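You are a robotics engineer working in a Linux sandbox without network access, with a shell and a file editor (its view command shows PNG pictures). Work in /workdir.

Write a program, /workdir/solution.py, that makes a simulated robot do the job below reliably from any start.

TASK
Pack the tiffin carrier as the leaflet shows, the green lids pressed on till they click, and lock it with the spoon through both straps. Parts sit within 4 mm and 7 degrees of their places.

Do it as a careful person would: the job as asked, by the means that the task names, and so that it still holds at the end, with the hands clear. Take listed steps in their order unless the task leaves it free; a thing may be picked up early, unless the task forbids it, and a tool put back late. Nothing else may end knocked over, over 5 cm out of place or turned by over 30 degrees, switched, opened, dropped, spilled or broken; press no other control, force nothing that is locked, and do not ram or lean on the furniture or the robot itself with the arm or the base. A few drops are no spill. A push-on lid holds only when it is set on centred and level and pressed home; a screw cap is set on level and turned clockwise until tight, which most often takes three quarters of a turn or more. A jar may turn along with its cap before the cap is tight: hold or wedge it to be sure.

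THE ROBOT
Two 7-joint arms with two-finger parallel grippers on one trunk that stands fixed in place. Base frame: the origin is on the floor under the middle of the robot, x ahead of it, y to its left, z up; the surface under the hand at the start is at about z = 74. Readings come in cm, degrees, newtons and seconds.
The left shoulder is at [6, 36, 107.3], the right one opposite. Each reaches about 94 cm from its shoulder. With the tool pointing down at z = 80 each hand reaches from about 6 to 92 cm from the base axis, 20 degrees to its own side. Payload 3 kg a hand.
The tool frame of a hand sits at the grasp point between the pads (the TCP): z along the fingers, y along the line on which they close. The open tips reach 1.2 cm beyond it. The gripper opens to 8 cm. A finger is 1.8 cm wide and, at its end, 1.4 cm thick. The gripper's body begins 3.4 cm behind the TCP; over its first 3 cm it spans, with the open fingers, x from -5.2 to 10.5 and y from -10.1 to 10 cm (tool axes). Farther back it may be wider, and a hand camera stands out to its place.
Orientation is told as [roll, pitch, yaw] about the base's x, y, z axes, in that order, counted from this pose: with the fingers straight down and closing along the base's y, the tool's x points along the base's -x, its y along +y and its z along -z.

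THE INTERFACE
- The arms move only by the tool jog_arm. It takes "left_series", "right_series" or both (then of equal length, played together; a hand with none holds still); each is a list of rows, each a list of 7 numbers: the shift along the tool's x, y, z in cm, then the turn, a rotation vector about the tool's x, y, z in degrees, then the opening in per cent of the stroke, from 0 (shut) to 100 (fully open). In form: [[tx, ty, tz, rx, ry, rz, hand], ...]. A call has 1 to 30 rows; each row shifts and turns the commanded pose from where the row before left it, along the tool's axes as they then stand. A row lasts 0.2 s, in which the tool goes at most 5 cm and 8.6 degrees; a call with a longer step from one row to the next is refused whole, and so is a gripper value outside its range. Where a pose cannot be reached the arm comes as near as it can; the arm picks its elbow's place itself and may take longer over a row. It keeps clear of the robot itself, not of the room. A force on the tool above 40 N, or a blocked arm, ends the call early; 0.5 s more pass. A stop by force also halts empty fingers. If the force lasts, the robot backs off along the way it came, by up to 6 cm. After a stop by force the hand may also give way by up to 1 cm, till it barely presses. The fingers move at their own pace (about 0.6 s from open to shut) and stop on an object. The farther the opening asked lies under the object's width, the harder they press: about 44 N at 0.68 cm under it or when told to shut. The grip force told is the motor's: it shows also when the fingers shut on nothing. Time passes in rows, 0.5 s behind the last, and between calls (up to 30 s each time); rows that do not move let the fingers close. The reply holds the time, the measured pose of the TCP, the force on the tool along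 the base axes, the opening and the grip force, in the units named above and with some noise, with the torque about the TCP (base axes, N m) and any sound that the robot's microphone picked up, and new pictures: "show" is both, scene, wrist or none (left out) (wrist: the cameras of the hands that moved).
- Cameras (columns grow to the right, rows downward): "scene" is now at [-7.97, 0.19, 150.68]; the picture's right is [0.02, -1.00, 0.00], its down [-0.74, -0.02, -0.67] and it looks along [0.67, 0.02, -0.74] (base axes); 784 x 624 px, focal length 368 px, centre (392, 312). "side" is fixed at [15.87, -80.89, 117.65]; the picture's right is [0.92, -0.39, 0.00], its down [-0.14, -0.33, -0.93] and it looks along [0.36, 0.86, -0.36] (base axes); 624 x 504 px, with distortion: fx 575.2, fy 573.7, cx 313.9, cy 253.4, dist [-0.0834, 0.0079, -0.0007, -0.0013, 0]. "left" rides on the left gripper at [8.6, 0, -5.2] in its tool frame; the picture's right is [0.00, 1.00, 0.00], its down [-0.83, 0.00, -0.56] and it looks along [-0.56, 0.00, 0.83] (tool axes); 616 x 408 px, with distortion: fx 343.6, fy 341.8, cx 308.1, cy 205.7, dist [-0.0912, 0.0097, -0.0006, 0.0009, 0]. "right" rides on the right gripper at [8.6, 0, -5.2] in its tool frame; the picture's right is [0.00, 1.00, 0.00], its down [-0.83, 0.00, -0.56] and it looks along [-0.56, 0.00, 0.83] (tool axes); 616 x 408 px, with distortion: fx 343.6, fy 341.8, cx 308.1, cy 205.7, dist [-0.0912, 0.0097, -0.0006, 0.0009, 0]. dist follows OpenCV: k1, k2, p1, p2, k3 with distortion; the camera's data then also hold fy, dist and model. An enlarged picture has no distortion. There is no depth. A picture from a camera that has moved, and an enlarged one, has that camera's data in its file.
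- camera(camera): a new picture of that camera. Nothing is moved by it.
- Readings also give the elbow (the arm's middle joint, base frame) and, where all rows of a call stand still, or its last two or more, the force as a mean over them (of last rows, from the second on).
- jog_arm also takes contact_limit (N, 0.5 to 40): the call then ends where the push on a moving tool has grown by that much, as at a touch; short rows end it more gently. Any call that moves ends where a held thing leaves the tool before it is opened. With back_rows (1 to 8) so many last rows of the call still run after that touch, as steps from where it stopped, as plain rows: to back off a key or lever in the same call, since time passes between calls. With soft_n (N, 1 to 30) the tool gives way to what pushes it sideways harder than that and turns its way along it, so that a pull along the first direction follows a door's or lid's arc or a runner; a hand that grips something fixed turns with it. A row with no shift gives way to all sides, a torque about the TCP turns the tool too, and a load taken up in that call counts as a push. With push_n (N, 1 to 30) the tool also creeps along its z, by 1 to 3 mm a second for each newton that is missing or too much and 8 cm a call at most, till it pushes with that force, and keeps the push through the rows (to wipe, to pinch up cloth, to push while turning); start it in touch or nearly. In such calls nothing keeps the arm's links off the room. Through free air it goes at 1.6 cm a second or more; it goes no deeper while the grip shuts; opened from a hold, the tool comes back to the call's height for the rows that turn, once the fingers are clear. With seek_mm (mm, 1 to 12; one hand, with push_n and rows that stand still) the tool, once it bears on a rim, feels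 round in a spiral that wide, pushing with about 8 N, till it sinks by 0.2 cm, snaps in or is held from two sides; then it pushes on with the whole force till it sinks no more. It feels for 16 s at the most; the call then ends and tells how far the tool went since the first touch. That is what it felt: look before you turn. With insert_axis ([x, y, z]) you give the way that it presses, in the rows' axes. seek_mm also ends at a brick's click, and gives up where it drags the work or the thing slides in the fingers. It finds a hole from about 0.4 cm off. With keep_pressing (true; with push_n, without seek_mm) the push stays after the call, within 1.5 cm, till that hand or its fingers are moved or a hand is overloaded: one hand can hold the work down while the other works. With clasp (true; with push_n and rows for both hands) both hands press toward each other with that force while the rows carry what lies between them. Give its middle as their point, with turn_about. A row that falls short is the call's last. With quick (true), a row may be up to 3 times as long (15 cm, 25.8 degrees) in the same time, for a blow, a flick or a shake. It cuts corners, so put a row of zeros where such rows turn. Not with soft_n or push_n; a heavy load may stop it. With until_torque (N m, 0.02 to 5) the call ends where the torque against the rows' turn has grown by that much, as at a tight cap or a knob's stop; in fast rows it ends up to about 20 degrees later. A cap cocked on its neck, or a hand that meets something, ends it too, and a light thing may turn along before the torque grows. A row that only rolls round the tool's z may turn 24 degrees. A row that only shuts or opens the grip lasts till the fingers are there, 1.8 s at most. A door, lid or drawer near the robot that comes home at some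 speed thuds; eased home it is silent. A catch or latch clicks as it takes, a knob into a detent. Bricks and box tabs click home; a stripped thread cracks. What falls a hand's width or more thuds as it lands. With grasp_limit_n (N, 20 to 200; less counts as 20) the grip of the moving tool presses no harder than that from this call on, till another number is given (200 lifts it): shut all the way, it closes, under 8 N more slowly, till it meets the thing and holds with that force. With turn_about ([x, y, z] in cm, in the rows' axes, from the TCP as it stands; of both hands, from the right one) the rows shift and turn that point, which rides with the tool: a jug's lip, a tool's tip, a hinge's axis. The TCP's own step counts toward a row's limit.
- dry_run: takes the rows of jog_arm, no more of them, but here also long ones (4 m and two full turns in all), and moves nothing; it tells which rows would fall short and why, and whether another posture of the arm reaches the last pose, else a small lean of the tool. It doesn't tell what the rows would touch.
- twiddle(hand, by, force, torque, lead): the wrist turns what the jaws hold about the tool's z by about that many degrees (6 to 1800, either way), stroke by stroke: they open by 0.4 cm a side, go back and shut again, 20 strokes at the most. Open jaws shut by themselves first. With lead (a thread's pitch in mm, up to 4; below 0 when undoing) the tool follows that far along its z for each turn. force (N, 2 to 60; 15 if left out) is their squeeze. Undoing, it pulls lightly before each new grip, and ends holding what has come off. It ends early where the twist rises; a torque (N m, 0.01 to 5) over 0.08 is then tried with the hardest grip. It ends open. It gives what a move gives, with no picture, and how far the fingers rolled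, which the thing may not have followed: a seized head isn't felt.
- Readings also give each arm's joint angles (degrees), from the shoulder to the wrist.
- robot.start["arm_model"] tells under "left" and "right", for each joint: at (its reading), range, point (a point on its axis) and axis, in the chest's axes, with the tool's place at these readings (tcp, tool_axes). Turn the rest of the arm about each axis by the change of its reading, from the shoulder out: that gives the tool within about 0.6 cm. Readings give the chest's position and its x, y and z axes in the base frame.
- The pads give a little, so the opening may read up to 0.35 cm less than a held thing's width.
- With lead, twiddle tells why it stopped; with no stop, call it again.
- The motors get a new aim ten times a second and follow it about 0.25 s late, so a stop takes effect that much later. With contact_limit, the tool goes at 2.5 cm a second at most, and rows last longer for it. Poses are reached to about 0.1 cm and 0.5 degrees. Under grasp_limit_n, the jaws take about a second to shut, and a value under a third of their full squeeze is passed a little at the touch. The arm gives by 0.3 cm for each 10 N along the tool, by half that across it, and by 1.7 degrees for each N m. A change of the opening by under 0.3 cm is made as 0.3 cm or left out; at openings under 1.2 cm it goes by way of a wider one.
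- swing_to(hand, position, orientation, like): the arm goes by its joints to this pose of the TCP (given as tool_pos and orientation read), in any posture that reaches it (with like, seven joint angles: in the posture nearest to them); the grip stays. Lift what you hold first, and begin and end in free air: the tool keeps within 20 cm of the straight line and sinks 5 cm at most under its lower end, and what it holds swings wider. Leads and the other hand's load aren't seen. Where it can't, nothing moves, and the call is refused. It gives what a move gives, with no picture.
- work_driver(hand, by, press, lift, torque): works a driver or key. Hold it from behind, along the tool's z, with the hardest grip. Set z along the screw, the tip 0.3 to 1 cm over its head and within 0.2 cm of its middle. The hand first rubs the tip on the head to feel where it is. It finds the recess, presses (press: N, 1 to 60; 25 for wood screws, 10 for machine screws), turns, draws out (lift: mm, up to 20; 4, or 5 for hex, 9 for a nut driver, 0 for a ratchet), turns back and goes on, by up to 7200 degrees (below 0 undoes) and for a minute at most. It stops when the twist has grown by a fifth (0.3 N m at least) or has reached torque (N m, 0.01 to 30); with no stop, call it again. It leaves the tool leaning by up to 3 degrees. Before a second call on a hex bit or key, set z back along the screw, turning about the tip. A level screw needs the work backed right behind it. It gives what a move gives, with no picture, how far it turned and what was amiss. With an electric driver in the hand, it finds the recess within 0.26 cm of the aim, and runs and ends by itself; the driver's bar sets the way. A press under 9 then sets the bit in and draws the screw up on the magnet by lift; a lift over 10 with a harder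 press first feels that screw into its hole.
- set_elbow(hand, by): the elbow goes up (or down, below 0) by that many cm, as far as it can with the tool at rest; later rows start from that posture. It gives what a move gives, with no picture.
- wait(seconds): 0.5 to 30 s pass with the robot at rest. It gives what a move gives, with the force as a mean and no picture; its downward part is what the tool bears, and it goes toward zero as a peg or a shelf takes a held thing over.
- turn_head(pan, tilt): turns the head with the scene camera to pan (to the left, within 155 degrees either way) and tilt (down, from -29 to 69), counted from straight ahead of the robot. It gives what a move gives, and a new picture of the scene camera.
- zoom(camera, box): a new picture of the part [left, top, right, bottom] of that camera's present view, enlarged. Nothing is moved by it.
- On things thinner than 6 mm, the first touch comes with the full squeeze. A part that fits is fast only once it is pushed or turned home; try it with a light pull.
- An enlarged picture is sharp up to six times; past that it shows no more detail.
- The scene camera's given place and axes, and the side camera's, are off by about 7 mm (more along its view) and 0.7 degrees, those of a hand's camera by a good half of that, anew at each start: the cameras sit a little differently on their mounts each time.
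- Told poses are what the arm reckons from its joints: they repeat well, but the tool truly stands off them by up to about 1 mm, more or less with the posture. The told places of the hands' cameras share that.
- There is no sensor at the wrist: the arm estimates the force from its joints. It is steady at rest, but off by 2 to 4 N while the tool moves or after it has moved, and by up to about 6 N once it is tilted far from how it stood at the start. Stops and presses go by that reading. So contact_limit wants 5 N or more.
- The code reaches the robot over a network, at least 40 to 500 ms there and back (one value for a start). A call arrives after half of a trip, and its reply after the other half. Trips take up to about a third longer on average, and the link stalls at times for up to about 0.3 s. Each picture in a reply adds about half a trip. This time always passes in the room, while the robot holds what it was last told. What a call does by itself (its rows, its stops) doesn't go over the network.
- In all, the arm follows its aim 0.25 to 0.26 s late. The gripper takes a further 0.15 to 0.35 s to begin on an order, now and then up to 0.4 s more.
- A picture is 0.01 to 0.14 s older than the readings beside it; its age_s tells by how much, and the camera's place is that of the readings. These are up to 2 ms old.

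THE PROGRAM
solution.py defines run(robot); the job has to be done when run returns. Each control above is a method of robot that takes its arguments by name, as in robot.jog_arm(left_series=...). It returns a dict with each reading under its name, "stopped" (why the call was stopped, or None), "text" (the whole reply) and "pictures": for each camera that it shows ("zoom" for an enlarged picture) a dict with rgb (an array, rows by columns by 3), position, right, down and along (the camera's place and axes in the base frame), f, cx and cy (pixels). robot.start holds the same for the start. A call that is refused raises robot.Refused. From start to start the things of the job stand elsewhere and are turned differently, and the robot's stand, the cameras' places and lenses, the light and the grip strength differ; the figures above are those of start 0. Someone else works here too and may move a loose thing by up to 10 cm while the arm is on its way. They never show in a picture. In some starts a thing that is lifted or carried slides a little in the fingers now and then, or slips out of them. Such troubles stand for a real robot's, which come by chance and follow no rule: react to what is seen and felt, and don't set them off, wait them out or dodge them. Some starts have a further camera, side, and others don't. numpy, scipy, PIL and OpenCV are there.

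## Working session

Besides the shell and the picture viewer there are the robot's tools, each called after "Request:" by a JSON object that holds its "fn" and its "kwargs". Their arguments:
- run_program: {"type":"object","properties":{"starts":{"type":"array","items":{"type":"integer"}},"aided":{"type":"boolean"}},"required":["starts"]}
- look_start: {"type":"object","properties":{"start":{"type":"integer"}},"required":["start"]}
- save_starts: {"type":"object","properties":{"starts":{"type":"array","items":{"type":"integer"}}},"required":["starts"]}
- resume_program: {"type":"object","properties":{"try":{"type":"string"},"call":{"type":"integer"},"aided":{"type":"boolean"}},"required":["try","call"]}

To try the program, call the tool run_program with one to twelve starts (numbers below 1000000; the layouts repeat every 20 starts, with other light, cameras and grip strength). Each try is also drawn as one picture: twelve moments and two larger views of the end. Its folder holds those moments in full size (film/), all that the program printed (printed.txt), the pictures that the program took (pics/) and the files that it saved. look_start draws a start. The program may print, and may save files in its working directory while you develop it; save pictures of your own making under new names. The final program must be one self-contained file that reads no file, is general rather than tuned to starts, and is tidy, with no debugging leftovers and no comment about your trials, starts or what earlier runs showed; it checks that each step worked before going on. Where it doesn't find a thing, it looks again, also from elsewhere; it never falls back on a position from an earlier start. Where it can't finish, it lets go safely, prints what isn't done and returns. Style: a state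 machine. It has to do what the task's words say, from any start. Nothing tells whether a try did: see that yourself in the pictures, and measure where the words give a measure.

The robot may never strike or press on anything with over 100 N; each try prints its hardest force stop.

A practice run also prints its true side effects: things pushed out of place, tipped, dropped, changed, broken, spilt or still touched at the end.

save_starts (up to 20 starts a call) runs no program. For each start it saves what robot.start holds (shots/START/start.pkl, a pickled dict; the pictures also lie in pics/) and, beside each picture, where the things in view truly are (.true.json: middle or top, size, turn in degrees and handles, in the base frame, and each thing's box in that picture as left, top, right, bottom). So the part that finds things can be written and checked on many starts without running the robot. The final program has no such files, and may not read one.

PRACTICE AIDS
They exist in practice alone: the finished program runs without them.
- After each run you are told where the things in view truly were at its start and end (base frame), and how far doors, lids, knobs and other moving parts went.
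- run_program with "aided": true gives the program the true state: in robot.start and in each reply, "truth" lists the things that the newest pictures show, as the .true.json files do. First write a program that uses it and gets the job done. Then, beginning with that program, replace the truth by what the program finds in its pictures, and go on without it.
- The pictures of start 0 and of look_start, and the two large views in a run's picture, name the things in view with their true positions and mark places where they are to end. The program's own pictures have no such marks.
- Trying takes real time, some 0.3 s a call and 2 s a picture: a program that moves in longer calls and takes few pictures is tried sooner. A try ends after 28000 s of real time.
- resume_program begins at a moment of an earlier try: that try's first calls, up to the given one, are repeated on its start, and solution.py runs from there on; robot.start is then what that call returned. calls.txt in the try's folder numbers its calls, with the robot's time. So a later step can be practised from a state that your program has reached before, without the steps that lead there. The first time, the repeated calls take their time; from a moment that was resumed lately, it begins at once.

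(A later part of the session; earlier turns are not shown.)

```bash
cd /workdir && ls && wc -l src/* && cat dev/build.sh && cat src/p6_job.py
```

```text
__pycache__
dev
pics
runs
shots
solution.py
src
start0
view
  109 src/p0_base.py
  326 src/p1_shapes.py
  341 src/p2_vision.py
  275 src/p3_arm.py
  161 src/p4_world.py
  235 src/p5_plan.py
  598 src/p6_job.py
 2045 total
#!/bin/bash
cd /workdir; cat src/p*.py > solution.py; [ "$1" = final ] || cat dev/wrap.py >> solution.py; python3 -m py_compile solution.py && wc -l solution.py


# ---------------------------------------------------------------- the state machine

# How often a state may run for one step.
VISITS = 12
# How far a thing is likely to be off, along and about its own axes.
ANY_WAY = (0.3, 0.3, 0.3, 4.0, 4.0, 2.0)
UP_OR_DOWN = (0.003, 0.1, 0.5, 0.3, 4.0, 0.01)
LEVEL = (0.003, 0.1, 0.5, 0.3, 0.3, 0.01)
UPRIGHT = (0.3, 0.3, 0.3, 0.1, 0.1, 0.01)
AS_GRIPPED = (0.15, 0.2, 0.2, 0.5, 2.0, 1.0)
PUSHED = (0.5, 0.05, 0.05, 0.1, 2.0, 0.3)
# How a part may have slid and swung in the jaws.
SLIPS = [(0, 0), (0.25, 0), (-0.25, 0), (0, 7), (0, -7)]
# A part that has sunk farther than this in the jaws is taken anew.
SAG = 0.6
# The offsets of the aim, one for each go at lowering a part.
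FEELERS = [(0, 0), (0, 0), (0.15, 0), (-0.15, 0), (0, 0.25), (0, -0.25), (0.3, 0), (-0.3, 0)]


class Job:
    """Each state is a method that does its piece of the work and returns the next state."""

    def __init__(self, robot):
        self.link = Link(robot)
        self.arms = [Arm(self.link, side) for side in ("left", "right")]
        self.world = World()
        self.head_mount, self.calibrated = np.eye(4), False
        self.todo = list(STEPS)
        self.visits, self.sought = collections.Counter(), set()
        self.plan = self.in_hand = self.origin = self.last_seen = None
        self.head_view = self.side_mount = self.lid = None
        self.clicks = 0

    def run(self):
        state = self.survey
        while state is not None:
            self.visits[state] += 1
            if self.visits[state] > VISITS:
                state = self.give_up
            try:
                state = state()
            except Slipped:
                state = self.recover
            except Stuck:
                state = self.release
            except (Blocked, self.link.robot.Refused):
                state = self.back_off

    # ---- what the states share

    @property
    def step(self):
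        return self.todo[0]

    @property
    def handling(self):
        return HANDLING[self.step.name]

    @property
    def arm(self):
        return self.plan.arm

    @property
    def held(self):
        return Thing(self.step.name, self.arm.pose @ self.in_hand)

    def other(self, arm):
        return self.arms[arm is self.arms[0]]

    def hand_for(self, pose):
        """The hand's pose that gives the held part a pose in the carrier's frame.

        After jams on the way down it feels around that pose."""
        go = 0 if self.step.name == "spoon" else self.visits[self.unjam]
        feeler = shift(*FEELERS[go % len(FEELERS)])
        return self.world.carrier.pose @ feeler @ pose @ inverse(self.in_hand)

    def overview(self):
        """Finds the fixtures with the head's camera, and returns its enlarged views around them."""
        world = self.world
        for arm in self.arms:
            arm.park()
        self.head_view = whole = View(self.link.picture("scene"), self.head_mount)
        for name in FIXTURES:
            if not world.named(name):
                world.find([whole], name)
        ends = [tray.pose[:3, 3] for tray in world.named(*TRAYS)]
        if len(ends) < 2:
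            ends = [(WORK_MIDDLE[0], arm.points[0, 1], TABLE) for arm in self.arms]
        return [View(self.link.picture("scene", middle, 0.34), self.head_mount)
                for middle in whole.project(np.linspace(*ends, 3))[0]]

    def look_down(self, arm, target, distance, aside, slope):
        """The hand camera's view of a point from over everything, or None if out of reach."""
        heading = arm.azimuth(shift(*target)) + arm.sign * aside
        obstacles = self.world.obstacles()
        for extra in (0, 3, 6, 9):
            hand = look_pose(target, distance + extra, heading, slope)
            if (hand[2, 3] > TABLE + 23 and clearance(hand, arm.width, obstacles) > 2.5
                    and arm.strain(hand, obstacles) < 2.0):
                self.other(arm).park()
                arm.travel(hand)
                return arm.look()
        return None

    def measure_held(self, view):
        """Corrects the held part's pose in the hand, and tells whether it still sits well there."""
        held, carrier, handling = self.held, self.world.carrier, self.handling
        if view.share(held, [carrier]) < 0.6 * Camera(view.told, view.mount).share(held, ()):
            return True
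        slips = [shift(x) @ turn(y=tilt) for x, tilt in SLIPS[:None if handling.guided else 1]]
        starts = [shift(z=-sag) @ held.pose @ slip for slip in slips for sag in (0, 0.4, 0.8, -0.3)]
        freedom = ANY_WAY if handling.guided else LEVEL if handling.soft else UP_OR_DOWN
        likeness, pose = fit_free([view], held, [carrier], starts, freedom)
        if (likeness < (GLIMPSED if handling.soft else FOUND)
                or tilt_of(inverse(held.pose) @ pose) > (15 if handling.guided else 8)):
            if handling.soft and not self.arm.holds:
                raise Slipped
            return handling.soft
        if not handling.guided:
            pose[:3, :3] = held.pose[:3, :3]
        self.in_hand = inverse(self.arm.pose) @ pose
        return (self.plan.hold @ self.in_hand)[2, 3] > -SAG

    def has_room(self):
        """Whether the hand can take the part to its place the way that it now holds it."""
        goal, obstacles = self.hand_for(self.plan.release), self.world.obstacles()
        return (clearance(goal, self.handling.loose, obstacles) > -0.3
                and self.arm.strain(goal, obstacles) < np.inf)

    def take_bearings(self):
        """Measures the held part and the carrier in one view; tells whether the part can go in."""
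        world, carrier, view = self.world, self.world.carrier, self.arm.look()
        spoon, before = self.step.name == "spoon", carrier.pose
        if not spoon and not self.measure_held(view):
            return False
        view.hiders = [*view.hiders, self.held]
        if not world.locate(view, carrier):
            world.forget(carrier)
            return False
        if spoon and gap(before, carrier.pose) < 0.6:
            # This view runs along the spoon's way, and tells little of how long that is.
            carrier.pose = abreast(carrier.pose, before)
        return self.has_room()

    # ---- finding things

    def survey(self):
        """Takes stock of the table with the head's camera."""
        self.world.things = []
        views = self.overview()
        for name in filter(self.lacking, KINDS):
            self.world.find(views, name, self.lacking(name))
        return self.choose if self.calibrated else self.calibrate

    def lacking(self, name):
        """How many things of a kind are still needed, and not known to be anywhere."""
        needed = sum(step.name == name for step in self.todo) + (name == "carrier")
        return max(0, needed - len(self.world.named(name)))

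    def missing(self):
        """The kind of thing to look for, if any; later parts are looked for only once."""
        later = (step.name for step in self.todo if step.name not in self.sought)
        return next(filter(self.lacking, ("carrier", self.step.name, *later)), None)

    def calibrate(self):
        """Finds out how the cameras sit, from views all round the parts on each side."""
        world, offsets, seen = self.world, [], []
        loose = world.named(*HANDLING)
        middle = np.mean([thing.pose[1, 3] for thing in world.named("carrier") or loose] or [0.0])
        for arm in self.arms:
            group = [thing for thing in loose if arm.sign * (thing.pose[1, 3] - middle) > 0
                     and world.floor(thing.pose) > TABLE]
            if len(group) < 2:
                return self.survey
            target = np.mean([thing.pose[:3, 3] for thing in group], axis=0) + (0, 0, 2)
            views = [self.look_down(arm, target, 30, aside, slope)
                     for aside, slope in ((90, 75), (10, 60), (-80, 75), (-170, 70))]
            views = [view for view in views if view]
            offsets.append(sweep(views[0], Thing("group", np.eye(4), Stack(group)), (), 5.0))
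            for thing in group:
                thing.pose = offsets[-1] @ thing.pose
            group = [thing for thing in group
                     if refine(views[0], thing, world.others(thing), 1.8).likeness > FOUND]
            fit(list(itertools.product(views, group)), {thing: standing(thing) for thing in group},
                world.others(), [(arm.mount, [0.4] * 6)], (12, 8, 4, 2))
            seen += group
        view = self.head_view
        self.head_mount[:] = inverse(view.told) @ np.mean(offsets, axis=0) @ view.pose
        fit([(view, thing) for thing in seen], {}, (), [(self.head_mount, [0.7] * 6)], (8, 4, 2))
        self.calibrated = True
        return self.survey

    def search(self):
        """Looks for what is missing: where it was, with the head, and all over the table."""
        name = self.missing()
        self.sought.add(name)
        if any(self.sightings(name)) or name != self.missing():
            return self.choose
        may_be_inside = self.visits[self.lift] and self.visits[self.search] < 3
        return self.inspect if may_be_inside else self.give_up

    def sightings(self, name):
        """Looks for a thing in one way after another, and yields whether it was found."""
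        def from_above(place, count):
            arm = self.arms[int(place[1] < 0)]
            views = (self.look_down(arm, (*place, TABLE), 36, aside, 75) for aside in (0, -90, 90))
            return list(itertools.islice(filter(None, views), count))

        world, may_have_fallen = self.world, name == self.step.name and self.last_seen is not None
        places = [(x, y) for y in (-50, -25, 0, 25, 50) for x in (45, 70)]
        if may_have_fallen:
            views = from_above(self.last_seen[:2, 3], 2)
            yield world.find_fallen(views, name) or world.find(views, name)
        yield world.find(self.overview(), name)
        for place in places:
            views = from_above(place, 1 + may_have_fallen)
            yield world.find_fallen(views, name) or world.find(views, name)

    # ---- taking a part

    def choose(self):
        """Picks the part, the arm and the hold for the next step."""
        if not self.todo:
            return self.finish
        if self.missing():
            return self.search
        plan = (best_plan(self.arms, self.world, self.step)
                or rescue_plan(self.arms, self.world, self.step))
        if plan is None:
            return self.survey
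        self.plan = plan
        self.other(self.arm).park()
        if self.world.in_carrier(plan.thing):
            self.arm.opening = self.handling.loose
            self.arm.travel(raised(self.grasp_pose(), CRUISE))
            return self.grasp
        return self.approach

    def approach(self):
        """Looks at the part and its neighbours from high up, and at the part from close by."""
        arm, world, thing = self.arm, self.world, self.plan.thing
        arm.opening = self.handling.wide
        near = [other for other in world.others(thing) if other.name != "leaflet"
                and gap(other.pose, thing.pose) < (24 if other is world.carrier else 15)]
        wanted = [thing, *(other for other in near if other is world.carrier)]
        arm.travel(world.vantage(arm, raised(self.grasp_pose(), CRUISE), wanted))
        view, moved = arm.look(), False
        for other in (thing, *near):
            if view.share(other, world.others(other)) > 0.5 and not world.locate(view, other):
                moved |= world.follow(view, other)
        if moved:
            return self.choose
        arm.travel(shift(z=8) @ self.grasp_pose())
        if world.locate(arm.look(), thing):
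            return self.grasp
        self.last_seen = thing.pose
        world.forget(thing)
        return self.choose

    def grasp_pose(self):
        """The planned hold on the part where it is now, with the finger tips off the floor."""
        hand = self.plan.thing.pose @ self.plan.twist @ self.plan.hold
        tips = apply(hand, box((-0.9, 0.9), (-3.5, 3.5), (1.2,)))[:, 2].min()
        return shift(z=max(0.0, self.world.floor(hand) + 0.12 - tips)) @ hand

    def grasp(self):
        """Feels its way down around the part, and checks that the jaws shut on it."""
        arm, thing, hand = self.arm, self.plan.thing, self.grasp_pose()
        inside = self.world.in_carrier(thing)
        above = raised(hand, CRUISE - 4) if inside else shift(*3.0 * thing.pose[:3, 2]) @ hand
        if arm.settle(above) and arm.feel(hand) < 0.4:
            (arm.pinch if self.handling.soft else arm.grip)(self.handling.tight)
            if arm.holds and abs(arm.width - self.handling.width) < 0.35:
                arm.load = arm.width
                self.in_hand = inverse(arm.pose) @ thing.pose @ self.plan.twist
                self.in_hand[1, 3] = inverse(self.plan.hold)[1, 3]
                self.origin = self.origin if inside else thing.pose @ self.plan.twist
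                self.world.forget(thing)
                return self.lift
            arm.grip(self.handling.loose if inside else self.handling.wide)
        self.world.misses.append(hand)
        arm.move(raised(arm.pose, CRUISE), step=1.5)
        self.last_seen = thing.pose
        self.world.forget(thing)
        return self.inspect if inside else self.choose

    def lift(self):
        """Takes the part up, or out the way it went in."""
        arm, held, world = self.arm, self.held, self.world
        if not world.in_carrier(held):
            arm.move(shift(z=4.0) @ arm.pose, step=0.8)
        elif held.name == "spoon" and gap(held.pose, world.carrier.pose @ self.plan.place) < 1.0:
            return self.slide
        else:
            self.withdraw()
        self.clicks = self.link.clicks
        return self.carry if self.plan.direct else self.set_aside

    def set_aside(self):
        """Puts the part back, or down where both arms reach it, to be taken anew."""
        arm, world, pose = self.arm, self.world, self.origin
        if not (self.plan.direct and world.lies_flat(pose)
                and arm.strain(pose @ inverse(self.in_hand), world.obstacles()) < np.inf):
            pose = resting_place(self.arms, arm, world, self.step.name, self.in_hand)
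        if pose is None:
            return self.give_up
        self.put_down(pose)
        return self.choose

    def put_down(self, pose):
        arm, hand = self.arm, pose @ inverse(self.in_hand)
        self.other(arm).park()
        arm.travel(shift(z=6.0) @ hand)
        arm.feel(hand)
        arm.grip(self.handling.wide)
        self.world.things.append(Thing(self.step.name, pose))
        arm.move(raised(arm.pose, CRUISE), step=2.0)

    # ---- putting it in

    def carry(self):
        """Brings the part over the carrier, and looks whether that still stands where it did."""
        arm, world = self.arm, self.world
        over = raised(self.hand_for(entry(self.step.name, self.plan.release)), CRUISE)
        arm.travel(world.vantage(arm, over, [world.carrier], [Thing(self.step.name, self.in_hand)]))
        return self.align if self.take_bearings() else self.set_aside

    def align(self):
        """Lines the part up with its way in, till a look leaves nothing to correct."""
        way_in = entry(self.step.name, self.plan.release)
        if self.arm.pose[2, 3] > CRUISE - 1:
            self.arm.travel(self.hand_for(way_in))
        if self.step.name == "spoon":
            return self.aim_spoon
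        for _ in range(3):
            self.arm.settle(self.hand_for(way_in))
            if not self.take_bearings():
                return self.set_aside
            if self.arm.miss(self.hand_for(way_in)) < 0.3:
                break
        return self.lower if self.arm.settle(self.hand_for(way_in)) else self.set_aside

    def lower(self):
        """Takes the part down, and feels whether it gets to its place."""
        arm, handling, release = self.arm, self.handling, self.plan.release
        halt = raised(release, STRAP_TOP - 0.7) if handling.guided else shift(z=2.0) @ release
        if arm.feel(self.hand_for(halt)) > 0.3:
            return self.unjam
        if not handling.guided and self.carrier_moved():
            return self.unjam
        missing = arm.feel(self.hand_for(release))
        return self.release if missing + min(handling.drop, 0.0) < 0.4 else self.unjam

    def carrier_moved(self):
        """Whether a look from inside the carrier, too close to measure it, shows a shift."""
        carrier = self.world.carrier
        before = carrier.pose
        self.world.locate(self.arm.look(hiders=[self.held]), carrier)
        seen, carrier.pose = carrier.pose, before
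        return gap(seen, before) > 0.6

    def aim_spoon(self):
        """Measures the spoon against the carrier from above and from aside, and corrects its aim.

        The other hand takes both views. If it cannot get above, the holder's own view has to do."""
        arm, helper, world = self.arm, self.other(self.arm), self.world
        way_in, carrier = entry("spoon", self.plan.place), world.carrier
        way = [self.hand_for(way_in), self.hand_for(self.plan.place)]
        there = arm.settle(way[0])
        above = lookout(helper, arm, world, self.held, way[:1], FROM_ABOVE)
        aside = lookout(helper, arm, world, self.held, way, FROM_ASIDE)
        if not there or aside is None:
            return self.set_aside
        tip = apply(self.held.pose, SPOON_TIP)
        views = [arm.look() if above is None else self.helper_view(tip, above),
                 self.helper_view(tip, aside)]
        world.locate(views[0], carrier, [self.held])
        for view in views:
            view.mount = self.side_mount = view.mount.copy()
        matches = fit([(view, carrier) for view in views], {carrier: standing(carrier)},
                      [self.held], [(view.mount, [0.2] * 6) for view in views], (12, 6, 3))
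        starts = [arm.pose @ turn(y=tilt) @ self.in_hand
                  for tilt in sorted(np.arange(-30.0, 30.1, 1.5), key=abs)]
        likeness, pose = fit_free(views, self.held, [carrier], starts, AS_GRIPPED)
        if min(likeness, *(match.quality for match in matches)) < FOUND:
            helper.park()
            return self.carry if self.visits[self.aim_spoon] % 2 else self.set_aside
        self.in_hand = inverse(arm.pose) @ pose
        if arm.miss(self.hand_for(way_in)) > 0.3 and self.visits[self.aim_spoon] % 4:
            return self.aim_spoon if self.has_room() else self.set_aside
        arm.settle(self.hand_for(way_in))
        return self.thread

    def helper_view(self, target, pose=None):
        """The other hand's view around a point, from a pose or from where it is."""
        arm, helper = self.arm, self.other(self.arm)
        if pose is not None and helper.miss(pose) > 3.0:
            helper.travel(pose)
        return helper.look(target, [Thing("palm", arm.pose, PALM), *fingers(arm.pose, arm.width)])

    def thread(self):
        """Slides the spoon through the straps, and watches at each that it pushes nothing along."""
        arm, carrier, place = self.arm, self.world.carrier, self.plan.place
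        home = self.step.seat + SPOON_TIP[0]
        for tip in (-STRAP + 0.8, STRAP + 0.8):
            if arm.feel(self.hand_for(place @ shift(x=tip - home))) > 0.3:
                return self.unjam
            hole = (0, 0, np.mean(HOLE))
            view = self.helper_view(apply(carrier.pose, hole))
            view.mount, guess = self.side_mount, carrier.at(carrier.pose.copy())
            fit([(view, guess)], {guess: PUSHED}, [self.held], (), (20, 8, 3))
            if abs(apply(inverse(carrier.pose) @ guess.pose, hole)[0]) > 0.35:
                return self.unjam
        return self.release if arm.feel(self.hand_for(place)) < 0.25 else self.unjam

    def slide(self):
        """Moves a spoon that is already through both straps along to its place."""
        goal = abreast(self.held.pose, self.world.carrier.pose @ self.plan.place)
        self.arm.feel(goal @ inverse(self.in_hand))
        return self.release

    def unjam(self):
        """Takes a part that did not get to its place back out, for another go."""
        print(f"The {self.step.name} did not go home.")
        self.withdraw()
        if self.visits[self.unjam] % 4:
            return self.align
        self.world.misses.append(self.hand_for(self.plan.release))
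        return self.set_aside

    def withdraw(self):
        """If the held part is on its way into the carrier, takes it back out along that way.

        The spoon can bind in the straps, so it goes bit by bit, with an eye on the carrier."""
        arm, carrier, name = self.arm, self.world.carrier, self.step.name
        start, end = (apply(carrier.pose, pose[:3, 3])
                      for pose in (entry(name, self.plan.release), self.plan.release))
        out, here = unit(start - end), self.held.pose[:3, 3]
        way = (start - here) @ out
        if way < 0.3 or np.linalg.norm(start - here - way * out) > 7.0:
            return
        count = int(np.ceil(way / 3.5)) if name == "spoon" else 1
        for _ in range(count):
            arm.move(shift(*way / count * out) @ arm.pose, step=0.6)
            if name == "spoon":
                before = carrier.pose
                self.world.locate(arm.look(), carrier, [self.held])
                if (carrier.pose - before)[:3, 3] @ out > 1.5:
                    raise Stuck
                carrier.pose = before

    def release(self):
        """Opens the jaws a little, and draws the hand straight up."""
        arm, self.last_seen = self.arm, self.held.pose
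        arm.grip(self.handling.loose)
        self.other(arm).park()
        arm.move(shift(z=3.0) @ arm.pose, step=0.5)
        arm.move(raised(arm.pose, CRUISE), step=2.0)
        return self.inspect

    def inspect(self):
        """Looks whether the part sits in a seat that was free; if it does, the step is done."""
        world, carrier, name = self.world, self.world.carrier, self.step.name
        views = self.two_views()
        part, place = self.find_inside(views)
        if part is None:
            return self.choose
        lid, clicked = name == "green lid", self.link.clicks > self.clicks
        seated = (gap(place, part.pose) < (0.3 if name == "spoon" else 0.4)
                  and tilt_of(part.pose) < 7.0
                  and abs(part.pose[2, 3] - place[2, 3]) < (0.9 if lid else 0.45))
        if lid and not clicked and seated and self.visits[self.press] < 2 * self.visits[self.lift]:
            self.lid = part.at(upright((*part.pose[:2, 3], place[2, 3])))
            return self.press
        if not (clicked if lid else seated):
            world.things.append(part)
            return self.choose
        part.pose = place
        fit([(view, part) for view in views], {part: standing(part, 0.3, 1.0)}, [carrier],
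            reaches=(6, 3))
        world.pack(part.at(inverse(carrier.pose) @ part.pose))
        self.todo.pop(0)
        for record in (self.visits, world.misses, *(arm.barred for arm in self.arms)):
            record.clear()
        return self.choose

    def find_inside(self, views):
        """The part and its seat, if the views show it at a free one; the planned seat comes first.

        After a slip the part may be anywhere, so it has to show more clearly."""
        carrier, name = self.world.carrier, self.step.name
        parts = carrier.shape.parts
        places = sorted((carrier.pose @ poses[0] for poses in free_seats(parts, self.step)),
                        key=lambda place: gap(place, carrier.pose @ self.plan.place))
        for view in views if name in AMID_STEEL else ():
            top = [part for part in parts if part.name == self.step.base][-1]
            view.make_grey(apply(carrier.pose @ top.pose, BARE_STEEL))
        least = RECOGNISED if self.visits[self.recover] > self.visits[self.search] else FOUND
        for place in places:
            part = Thing(name, place, AMID_STEEL.get(name))
            out = (entry(name, place) - place)[:3, 3] / 5 if name == "spoon" else np.eye(3)[2]
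            starts = [sweep(views[0], part.at(shift(*short * out) @ place), [carrier], radius)
                      for short, radius in ((0, 1.5), (1, 3.0), (2, 3.0))]
            likeness, part.pose = fit_free(views, part, [carrier], [place, *starts],
                                           UPRIGHT if self.handling.soft else ANY_WAY)
            if likeness > least and not is_packed(parts, name, inverse(carrier.pose) @ part.pose):
                return part, min(places, key=lambda place: gap(place, part.pose))
        return None, None

    def two_views(self):
        """Views of the part's place from two points apart, with the carrier measured in them."""
        arm, world, carrier = self.arm, self.world, self.world.carrier
        arm.opening = 8.0
        self.other(arm).park()
        views, hands = [], []
        for _ in range(2):
            part = Thing(self.step.name, carrier.pose @ self.plan.place)
            over = raised(part.pose @ self.plan.hold, CRUISE)
            hands.append(world.vantage(arm, over, [part, carrier], away_from=hands))
            arm.travel(hands[-1])
            views.append(arm.look())
            world.locate(views[-1], carrier, [part])
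        fit([(view, carrier) for view in views], {carrier: standing(carrier)}, [part], (), (4, 2))
        return views

    def press(self):
        """Presses the lid with the shut fingers, harder each time, and listens for its click."""
        choice = press_pose([self.arm, self.other(self.arm)], self.world, self.lid)
        if choice is None:
            return self.give_up
        arm, hand = choice
        self.other(arm).park()
        arm.opening = 0.0
        arm.travel(raised(hand, TABLE + STRAP_TOP + 3))
        arm.settle(raised(hand, TABLE + STRAP_TOP + 3))
        arm.feel(shift(z=1.0) @ hand)
        for limit in (8, 18, 30):
            if self.link.clicks == self.clicks:
                arm.move(shift(z=-0.04 * limit) @ hand, step=0.15, contact_limit=limit)
        arm.move(shift(z=2.0) @ hand, step=0.5)
        arm.move(raised(hand, CRUISE), step=2.0)
        return self.inspect

    # ---- troubles and ends

    def recover(self):
        """When the grip has gone slack, looks whether the part is gone, and where it must be."""
        arm, self.last_seen = self.arm, self.held.pose
        if abs(arm.width - self.handling.width) < min(0.25, self.handling.width / 2):
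            arm.load = arm.width
            self.withdraw()
            if fit_free([arm.look()], self.held, [self.world.carrier], [self.held.pose],
                        UP_OR_DOWN)[0] > FOUND:
                return self.carry
        print(f"The {self.step.name} slipped out of the hand.")
        arm.grip(self.handling.loose)
        arm.move(raised(arm.pose, max(arm.pose[2, 3], CRUISE)), step=1.5)
        return self.inspect if gap(self.last_seen, self.world.carrier.pose) < 14.0 else self.choose

    def back_off(self):
        """After a blocked or refused move, lifts the hands and goes on from what can be seen."""
        print("A move was held up.")
        for arm in self.arms:
            if arm.load:
                self.withdraw()
            if arm.pose[2, 3] < CRUISE:
                arm.move(raised(arm.pose, CRUISE), step=1.0)
        return self.carry if any(arm.load for arm in self.arms) else self.survey

    def finish(self):
        """Clears the hands."""
        for arm in self.arms:
            arm.park()
        print("The carrier is packed and locked.")

    def give_up(self):
        """Puts down what is held, clears the hands and tells what is left."""
        def put_back():
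            self.withdraw()
            self.put_down(self.origin)

        def let_go():
            self.arm.grip(self.handling.loose)

        holding = self.plan and self.arm.load
        for action in (*((put_back, let_go) if holding else ()), *(arm.park for arm in self.arms)):
            try:
                action()
            except (Slipped, Stuck, Blocked, self.link.robot.Refused):
                print("A move was held up.")
        print("Not done:", ", ".join(step.name for step in self.todo) or "nothing")


def run(robot):
    Job(robot).run()
```

```bash
cd /workdir && cat src/p0_base.py src/p3_arm.py src/p4_world.py
```

```text
"""Packs the tiffin carrier in the leaflet's order and locks it with the spoon.

Lengths are in cm and angles in degrees. A pose is a 4x4 matrix. A thing's own
frame has its origin under its middle, z up and x along its straps, ears or shaft.
"""
import collections
import itertools
import operator
from typing import NamedTuple

import cv2
import numpy as np
from scipy.spatial import ConvexHull, cKDTree
from scipy.spatial.transform import Rotation

TABLE = 74.0
TRAY_FLOOR = TABLE + 0.4
CRUISE = TABLE + 29.0
# With the hand at this height the wrist is level with the shoulder, and closest to it.
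CRAMPED = TABLE + 12.0
# The middle of what both hands reach with ease.
WORK_MIDDLE = np.array([50.0, 0.0, 0.0])


# ---------------------------------------------------------------- geometry

def shift(x=0.0, y=0.0, z=0.0):
    pose = np.eye(4)
    pose[:3, 3] = x, y, z
    return pose


def turn(x=0.0, y=0.0, z=0.0):
    """The pose of a rotation vector."""
    pose = np.eye(4)
    pose[:3, :3] = cv2.Rodrigues(np.radians([x, y, z]).astype(float))[0]
    return pose


def turn_of(pose):
    return Rotation.from_matrix(pose[:3, :3]).as_rotvec(degrees=True)


def inverse(pose):
    return np.linalg.inv(pose)


def apply(pose, points):
    return np.asarray(points, float) @ pose[:3, :3].T + pose[:3, 3]


def unit(vectors):
    return vectors / (np.linalg.norm(vectors, axis=-1, keepdims=True) + 1e-12)


def wrap(angle):
    return (angle + 180.0) % 360.0 - 180.0


def yaw_of(pose):
    """The part of a pose's rotation that is about the vertical."""
    return np.degrees(np.arctan2(pose[1, 0] - pose[0, 1], pose[0, 0] + pose[1, 1]))


def tilt_of(pose):
    return np.degrees(np.arccos(np.clip(pose[2, 2], -1.0, 1.0)))


def upright(position, yaw=0.0):
    return shift(*position) @ turn(z=yaw)


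def gap(a, b):
    """The horizontal distance between two poses."""
    return float(np.linalg.norm(a[:2, 3] - b[:2, 3]))


def alike(a, b, distance, angle):
    """Whether two poses, their heights aside, are within that distance and angle."""
    return gap(a, b) < distance and np.linalg.norm(turn_of(inverse(a) @ b)) < angle


DOWN = np.diag([-1.0, 1.0, -1.0, 1.0])


def hand_pose(position, yaw=0.0, lean=0.0):
    """Fingers down and camera facing yaw; lean raises the camera's side."""
    return upright(position, yaw) @ turn(y=lean) @ DOWN


LENS = np.array([[0.0, -0.8275, -0.5615, 8.6], [1.0, 0.0, 0.0, 0.0],
                 [0.0, -0.5615, 0.8275, -5.2], [0.0, 0.0, 0.0, 1.0]])


def look_pose(target, distance, heading, slope):
    """The hand pose whose camera faces heading and looks down on target by slope."""
    pose = hand_pose((0, 0, 0), heading, slope - 55.84)
    pose[:3, 3] = np.asarray(target) - apply(pose @ LENS, (0, 0, distance))
    return pose


def abreast(pose, other):
    """The pose, slid along its own x till it is abreast of the other."""
    return pose @ shift(x=(inverse(pose) @ other)[0, 3])


def raised(pose, z):
    """The pose at another height."""
    return shift(z=z - pose[2, 3]) @ pose


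# ---------------------------------------------------------------- the arms

class Slipped(Exception):
    """What a hand held has left it."""


class Blocked(Exception):
    """A hand met something on a way that was thought to be free."""


class Stuck(Exception):
    """The carrier comes along with a part that is drawn out of it."""


class Link:
    """The robot, its latest readings and the number of clicks that it has heard."""

    def __init__(self, robot):
        self.robot = robot
        self.state = robot.start
        self.clicks = 0

    def call(self, control, **arguments):
        reply = getattr(self.robot, control)(**arguments)
        self.state = {**self.state, **reply}
        self.clicks += any(line.startswith("heard") and ("snap" in line or "click" in line)
                           for line in reply["text"].splitlines())
        return reply

    def picture(self, camera, middle=None, span=None):
        """A camera's picture, or the enlarged part around a pixel."""
        if middle is None:
            return self.call("camera", camera=camera)["pictures"][camera]
        size = np.array(self.robot.start["pictures"][camera]["rgb"].shape[1::-1])
        half = size * span / 2
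        middle = np.clip(middle, half, size - half)
        corners = [int(value) for value in (*(middle - half), *(middle + half))]
        return self.call("zoom", camera=camera, box=corners)["pictures"]["zoom"]


class Arm:
    """One arm and its hand.

    load is the width of what it carries, or 0; barred are poses that it has fallen short of."""

    def __init__(self, link, side):
        self.link, self.side = link, side
        self.sign = 1 if side == "left" else -1
        self.opening, self.load, self.barred = 8.0, 0.0, []
        self.mount = np.eye(4)
        start = link.robot.start
        model = start["arm_model"][side]
        chest = shift(*start["chest position"])
        chest[:3, :3] = np.array(start["chest axes"]).T
        self.home = np.array(model["at"], float)
        self.limits = np.array(model["range"], float)
        self.points = apply(chest, model["point"])
        self.axes = unit(np.array(model["axis"]) @ chest[:3, :3].T)
        tool = shift(*model["tcp"])
        tool[:3, :3] = Rotation.from_matrix(np.array(model["tool_axes"]).T).as_matrix()
        self.tool = chest @ tool

    def reading(self, name):
        return self.link.state[f"{self.side}_{name}"]

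    @property
    def pose(self):
        pose = shift(*self.reading("tool_pos"))
        pose[:3, :3] = Rotation.from_euler("xyz", self.reading("orientation"), True).as_matrix()
        return pose @ DOWN

    @property
    def width(self):
        return self.reading("width")

    @property
    def holds(self):
        return self.reading("gripper_force") > 0.9 and self.width > 0.12

    def look(self, target=None, hiders=()):
        """The view of the hand's camera, enlarged around a target if one is given."""
        hiders = [*fingers(self.pose, self.width), *hiders]
        if target is None:
            return View(self.link.picture(self.side), self.mount, hiders)
        middle = Camera(self.pose @ LENS, self.mount).project(target)[0]
        return View(self.link.picture(self.side, middle, 0.5), self.mount, hiders)

    def azimuth(self, pose):
        x, y = pose[:2, 3] - self.points[0, :2]
        return np.degrees(np.arctan2(y, x))

    def split(self, pose, near=None):
        """Position, yaw and tilt of a pose; the yaw is close to near, or to the wrist's middle."""
        if near is None:
            near = self.azimuth(pose) + self.sign * self.limits[6].mean()
        level = pose @ DOWN
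        yaw = near + wrap(yaw_of(level) - near)
        return np.r_[pose[:3, 3], yaw, turn_of(turn(z=-yaw) @ level)]

    def chain(self, angles):
        """The joints' points and axes, and the tool's pose, at these joint angles."""
        pose, points, axes = np.eye(4), [], []
        for point, axis, angle in zip(self.points, self.axes, angles - self.home):
            points.append(pose[:3, :3] @ point + pose[:3, 3])
            axes.append(pose[:3, :3] @ axis)
            step = turn(*(axis * angle))
            step[:3, 3] = point - step[:3, :3] @ point
            pose = pose @ step
        return np.array(points), np.array(axes), pose @ self.tool

    def solve(self, pose):
        """Joint angles that give the pose with the elbow as high as may be, or None."""
        low, high = (self.limits + (3, -3)).T
        angles = np.array([-self.sign * self.azimuth(pose), 10, 0, 110, 0, 60, 0], float)
        angles[6] = self.sign * (self.split(pose)[3] - self.azimuth(pose))
        for _ in range(40):
            angles = np.clip(angles, low, high)
            points, axes, tool = self.chain(angles)
            error = np.r_[pose[:3, 3] - tool[:3, 3], 0.5 * turn_of(pose @ inverse(tool)),
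                          -0.01 * angles[2]]
            slope = np.vstack([np.radians(np.cross(axes, tool[:3, 3] - points)).T, 0.5 * axes.T,
                               0.01 * np.eye(7)[2]])
            for _ in range(2):
                step = np.linalg.solve(slope.T @ slope + 1e-5 * np.eye(7), slope.T @ error)
                slope[:, (angles <= low) & (step < 0) | (angles >= high) & (step > 0)] = 0.0
            if np.abs(step).max() < 0.5:
                return angles if np.abs(error[:6]).max() < 0.4 else None
            angles = angles + step * min(1.0, 20.0 / np.abs(step).max())
        return None

    def links(self, angles):
        """Points along the middle of the wrist and the forearm."""
        points, axes, _ = self.chain(angles)
        wrist = points[5] + np.outer((-6, 0, 6), axes[5])
        return np.vstack([wrist, np.linspace(points[5], points[3], 6)[1:]])

    def body(self, hand):
        """Points on the hand and the forearm, with the hand at that pose."""
        points = [apply(hand, PALM.room), *(finger.room for finger in fingers(hand, self.width))]
        angles = self.solve(hand)
        if angles is not None:
            points += [middle + box(*[(-4.0, 4.0)] * 3) for middle in self.links(angles)]
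        return np.vstack(points)

    def strain(self, pose, obstacles):
        """How awkward the pose is for the arm: 0 is easy, and infinity cannot be done."""
        angles = self.solve(pose)
        if (angles is None or abs(angles[2]) > 80
                or any(alike(pose, other, 2.0, 6.0) for other in self.barred)):
            return np.inf
        tall = obstacles[obstacles[:, 2] > pose[2, 3] + 6]
        if len(tall) and np.linalg.norm(tall[:, None] - self.links(angles), axis=2).min() < 7.0:
            return np.inf
        spare = np.minimum(angles - self.limits[:, 0], self.limits[:, 1] - angles)
        return (abs(angles[2]) / 80 + np.maximum(1 - spare / 25, 0).sum()
                + max(0.0, 70 - angles[3]) / 30)

    def jog(self, rows, **options):
        grip = 100.0 * self.opening / 8.0
        series = [[*map(float, row), grip] for row in rows]
        reply = self.link.call("jog_arm", **{self.side + "_series": series}, **options)
        slack = "left the tool" in (reply["stopped"] or "") and not self.holds
        if self.load and (slack or self.width < self.load - 0.18):
            self.load = 0.0
            raise Slipped
        return reply["stopped"]

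    def grip(self, opening):
        self.opening, self.load = opening, 0.0
        self.jog(np.zeros((3, 6)))

    def pinch(self, opening):
        """Shuts on soft food in the smallest strokes, a bit further each time, till it is felt."""
        for aim in np.arange(opening, opening - 0.41, -0.05):
            for stroke in (aim + 0.32, aim, aim):
                self.grip(stroke)
            if self.holds and self.width < opening - 0.03:
                break

    def move(self, goal, step=3.5, unwind=False, **options):
        """Goes straight to the goal, and tells whether nothing stopped it.

        It turns the short way, or with unwind the way that the wrist allows. What is held level
        at both ends stays level."""
        wrist = self.sign * self.reading("joint angles")[6]
        here = self.split(self.pose, self.azimuth(self.pose) + wrist)
        there = self.split(goal, None if unwind else here[3])
        for _ in range(12):
            change = there - here
            count = 1 + int(max(np.linalg.norm(change[:3]) / step,
                                (abs(change[3]) + np.linalg.norm(change[4:])) / 8.0))
            last = count <= 28
            batch = np.linspace(here, there, count + 1)[1:None if last else min(count, 31)]
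            poses = [upright(stop[:3], stop[3]) @ turn(*stop[4:]) @ DOWN for stop in batch]
            moves = [inverse(a) @ b for a, b in zip([self.pose, *poses], poses)]
            rows = [np.r_[move[:3, 3], turn_of(move)] for move in moves]
            stopped = self.jog(rows + [np.zeros(6)] * (2 * last), **options)
            if stopped and "left the tool" not in stopped:
                return False
            if last and not stopped:
                if "out of reach" in self.link.state["text"] and self.miss(goal) > 0.25:
                    self.barred.append(goal)
                return True
            done = np.argmin([self.miss(pose) for pose in poses]) if stopped else -1
            here = self.split(self.pose, batch[done][3])
        return False

    def swing(self, goal):
        """Goes to the goal by its joints, in its plain posture, if that way stays high enough."""
        now, angles = np.array(self.reading("joint angles")), self.solve(goal)
        if angles is None or min(self.chain(between)[2][2, 3]
                                 for between in np.linspace(now, angles, 12)) < CRUISE - 2.5:
            return False
        orientation = Rotation.from_matrix((goal @ DOWN)[:3, :3]).as_euler("xyz", True)
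        try:
            reply = self.link.call("swing_to", hand=self.side, position=goal[:3, 3].tolist(),
                                   orientation=orientation.tolist(), like=angles.tolist())
        except self.link.robot.Refused:
            return False
        if reply["stopped"]:
            raise Blocked
        return True

    def travel(self, goal):
        """Goes to the goal over the top of everything."""
        up, over = (raised(pose, max(pose[2, 3], CRUISE)) for pose in (self.pose, goal))
        if self.miss(up) > 1.0 or not self.load and abs(self.width - self.opening) > 0.5:
            if not self.move(up):
                raise Blocked
        if self.load or not self.swing(over):
            if not self.move(over, unwind=True):
                raise Blocked
            self.lift_elbow()
        if goal[2, 3] < CRUISE and (self.miss(over) > 2.0 or not self.move(goal, step=2.5)):
            raise Blocked

    def park(self):
        """Goes out of the way of the other arm and of the head's camera."""
        place = hand_pose((32, 62 * self.sign, CRUISE + 5))
        if self.miss(place) > 3.0:
            self.travel(place)

    def miss(self, goal):
        """How far the hand is from the goal; a degree counts as 0.15 cm."""
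        error = inverse(goal) @ self.pose
        return max(np.linalg.norm(error[:3, 3]), 0.15 * np.linalg.norm(turn_of(error)))

    def settle(self, goal):
        """Goes to a goal close by as exactly as it can, and tells whether it is there."""
        for _ in range(3):
            if self.miss(goal) < 0.045 or not self.move(goal, step=1.5):
                break
        return self.miss(goal) < 0.25

    def feel(self, goal, limit=6.0):
        """Goes on to the goal or till it is held up, gently at the end; returns the way left."""
        way = goal[:3, 3] - self.pose[:3, 3]
        missing, way = np.linalg.norm(way), unit(way)
        for _ in range(4):
            free = missing < 1.5 or self.move(shift(*-way) @ goal, step=0.5, contact_limit=limit)
            free = free and self.move(goal, step=0.2, contact_limit=limit)
            before, missing = missing, (goal[:3, 3] - self.pose[:3, 3]) @ way
            if free or missing < 0.3 or missing > before - 0.2:
                break
        return missing

    def lift_elbow(self):
        """Brings the elbow back up where turns of the wrist have swung it out."""
        angles = self.solve(self.pose)
        if angles is not None:
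            sunk = self.chain(angles)[0][3, 2] - self.reading("elbow")[2]
            if sunk > 2.0:
                self.link.call("set_elbow", hand=self.side, by=float(sunk))


# ---------------------------------------------------------------- what is where

# How much likeness it takes to believe a sighting.
GLIMPSED, CONFIRMED, FOUND, RECOGNISED, CERTAIN = 0.22, 0.29, 0.35, 0.45, 0.6
# Any pale, straight edge looks a little like the spoon's shaft.
DOUBT = {"spoon": 0.22}
# The distance and the turn within which a moved carrier is looked for.
FAR = (11.0, 15.0)
SPOON_REST = 0.9
# The heights over a tray, and the tilts, from which a part that has fallen is fitted.
PERCHES = (0.3, 2.6, 5.2)
TILTS = [(0, 0), *circle(22.0, 0.0, count=6)[:, :2]]
FALLEN = (1.0, 1.0, 1.5, 12.0, 12.0, 5.0)
KINDS = ("rice tin", "tiffin lid", "chutney pot", "green lid", "empty tin", "carrier",
         "inner plate", "handle", "spoon", "idli")


class World:
    """The fixtures, the loose parts and the carrier, each where it was last seen.

    misses are the hand poses in which a part could not be taken or put in."""

    def __init__(self):
        self.things, self.misses = [], []
        self.carrier = Thing("carrier", shift(z=TABLE), Stack([Thing("frame", np.eye(4))]))

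    def named(self, *names):
        return [thing for thing in self.things if thing.name in names]

    def others(self, *but):
        """The things that can hide something."""
        return [thing for thing in self.things if thing not in but and thing.name not in TRAYS]

    def obstacles(self, *but):
        rooms = [thing.room for thing in self.things if thing not in but]
        return np.vstack([np.zeros((0, 3)), *rooms])

    def floor(self, pose):
        """The height of the tray or the table under a pose."""
        for tray in self.named(*TRAYS):
            if np.abs(inverse(tray.pose) @ pose)[:2, 3].max() < 15.5:
                return TRAY_FLOOR
        return TABLE

    def in_carrier(self, thing):
        return thing is not self.carrier and (thing.pose[2, 3] > TABLE + 12.0
                                              or gap(thing.pose, self.carrier.pose) < 6.0)

    def lies_flat(self, pose):
        return tilt_of(pose) < 2.5 and pose[2, 3] < TRAY_FLOOR + SPOON_REST + 0.1

    def levels(self, thing):
        """The heights at which the thing may stand."""
        if self.in_carrier(thing) or not self.lies_flat(thing.pose):
            return [thing.pose[2, 3]]
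        floor = self.floor(thing.pose)
        return [floor + SPOON_REST, floor] if thing.name == "spoon" else [floor]

    def pack(self, part):
        self.carrier.shape = Stack([*self.carrier.shape.parts, part])

    def forget(self, thing):
        self.things = [other for other in self.things if other is not thing]

    def find(self, views, name, count=1):
        """Adds up to count things of a kind that the views show, and tells whether it did."""
        if name == "carrier":
            seed = self.carrier
        elif name in FIXTURES:
            seed = Thing(name, upright((0, 0, TABLE), -90))
        else:
            seed = Thing(name, shift(z=TRAY_FLOOR + SPOON_REST * (name == "spoon")))
        others = self.named(*TRAYS) if name in TRAYS else self.others()
        if name == "carrier" and len(seed.shape.parts) > 1:
            matches = [refine(view, seed.at(seed.pose), others, *FAR) for view in views]
            candidates = [(match.likeness, match.thing) for match in matches]
        else:
            candidates = detect(views, seed, others)
        found = []
        for likeness, thing in sorted(candidates, key=lambda pair: -pair[0]):
            apart = all(gap(thing.pose, other.pose) > 3.5 for other in (*others, *found))
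            clear = likeness - DOUBT.get(name, 0) > (GLIMPSED if name in FIXTURES else RECOGNISED)
            if apart and clear and len(found) < count:
                found.append(thing)
        if found and name == "carrier":
            self.carrier.pose, found = found[0].pose, [self.carrier]
        self.things += found
        return bool(found)

    def find_fallen(self, views, name):
        """Adds a part that may lie tilted or on top of another, and tells whether it did.

        Where something else is known to stand, the part has to show more clearly."""
        others, known = self.others(), self.named("leaflet", name)
        seeds = [seed for z in PERCHES if len(views) > 1
                 for seed in detect(views, Thing(name, shift(z=TRAY_FLOOR + z)), known)]
        best, found = CERTAIN + DOUBT.get(name, 0) / 2, []
        for _, thing in sorted(seeds, key=lambda seed: -seed[0])[:8]:
            middle = shift(*thing.shape.middle)
            starts = (thing.pose @ middle @ turn(*tilt) @ inverse(middle) for tilt in TILTS)
            likeness, thing.pose = fit_free(views, thing, others, starts, FALLEN)
            rivals = [other.name for other in others if gap(other.pose, thing.pose) < 2.0]
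            likeness -= 0.14 * bool(rivals)
            if likeness > best and tilt_of(thing.pose) < 40 and not (
                    name in rivals or self.in_carrier(thing)):
                best, found = likeness, [thing]
        self.things += found
        return bool(found)

    def locate(self, view, thing, hiders=()):
        """Corrects a thing's pose if the view shows it close by, and tells whether it does."""
        others = [*self.others(thing), *hiders]
        near, far = (max((refine(view, thing.at(raised(thing.pose, z)), others, *reach)
                          for z in self.levels(thing)), key=lambda match: match.likeness)
                     for reach in ((), FAR if thing is self.carrier else (2.5, 8.0)))
        match = far if far.likeness > near.likeness + 0.08 else near
        in_place = gap(match.thing.pose, thing.pose) < 0.4
        if match.likeness - DOUBT.get(thing.name, 0) < (CONFIRMED if in_place else FOUND):
            return False
        thing.pose = match.thing.pose
        return True

    def follow(self, view, thing):
        """Looks all over the view for a thing that was moved, and tells whether it is there."""
        known = self.things
        self.forget(thing)
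        if self.find([view], thing.name):
            return True
        self.things = known
        return False

    def vantage(self, arm, pose, wanted, held=(), away_from=()):
        """The hand's pose, shifted sideways to where its camera sees the wanted things best."""
        def sight(hand):
            hiders = [*fingers(hand, arm.opening), *(part.at(hand @ part.pose) for part in held)]
            camera = Camera(hand @ LENS, arm.mount, hiders)
            shares = [camera.share(thing, self.others(thing)) for thing in wanted]
            return min(shares) + np.mean(shares) - 0.005 * gap(hand, pose)

        hands = [shift(*offset) @ pose for offset in grid((-10, 10), (-10, 10), 5.0)]
        hands = [hand for hand in hands if all(gap(hand, other) > 11 for other in away_from)]
        obstacles = self.obstacles()
        return next((hand for hand in sorted(hands, key=sight, reverse=True)
                     if arm.strain(hand, obstacles) < 2.0), pose)


def fit_free(sightings, thing, others, starts, freedom):
    """Fits a part that may be tilted, from each start in turn till one fits well."""
    freedom = np.multiply(freedom, [1] * 5 + [1 if thing.shape.period else 0.01])
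    best = 0.0, thing.pose
    for start, reaches in itertools.product(starts, ((10, 5, 3), (24, 12, 6, 3))):
        guess = thing.at(start.copy())
        matches = fit([(view, guess) for view in sightings], {guess: freedom}, others, (), reaches)
        likeness = np.mean([match.likeness for match in matches])
        if likeness > best[0] + 0.02:
            best = likeness, guess.pose
        if likeness > 0.62:
            break
    return best
```

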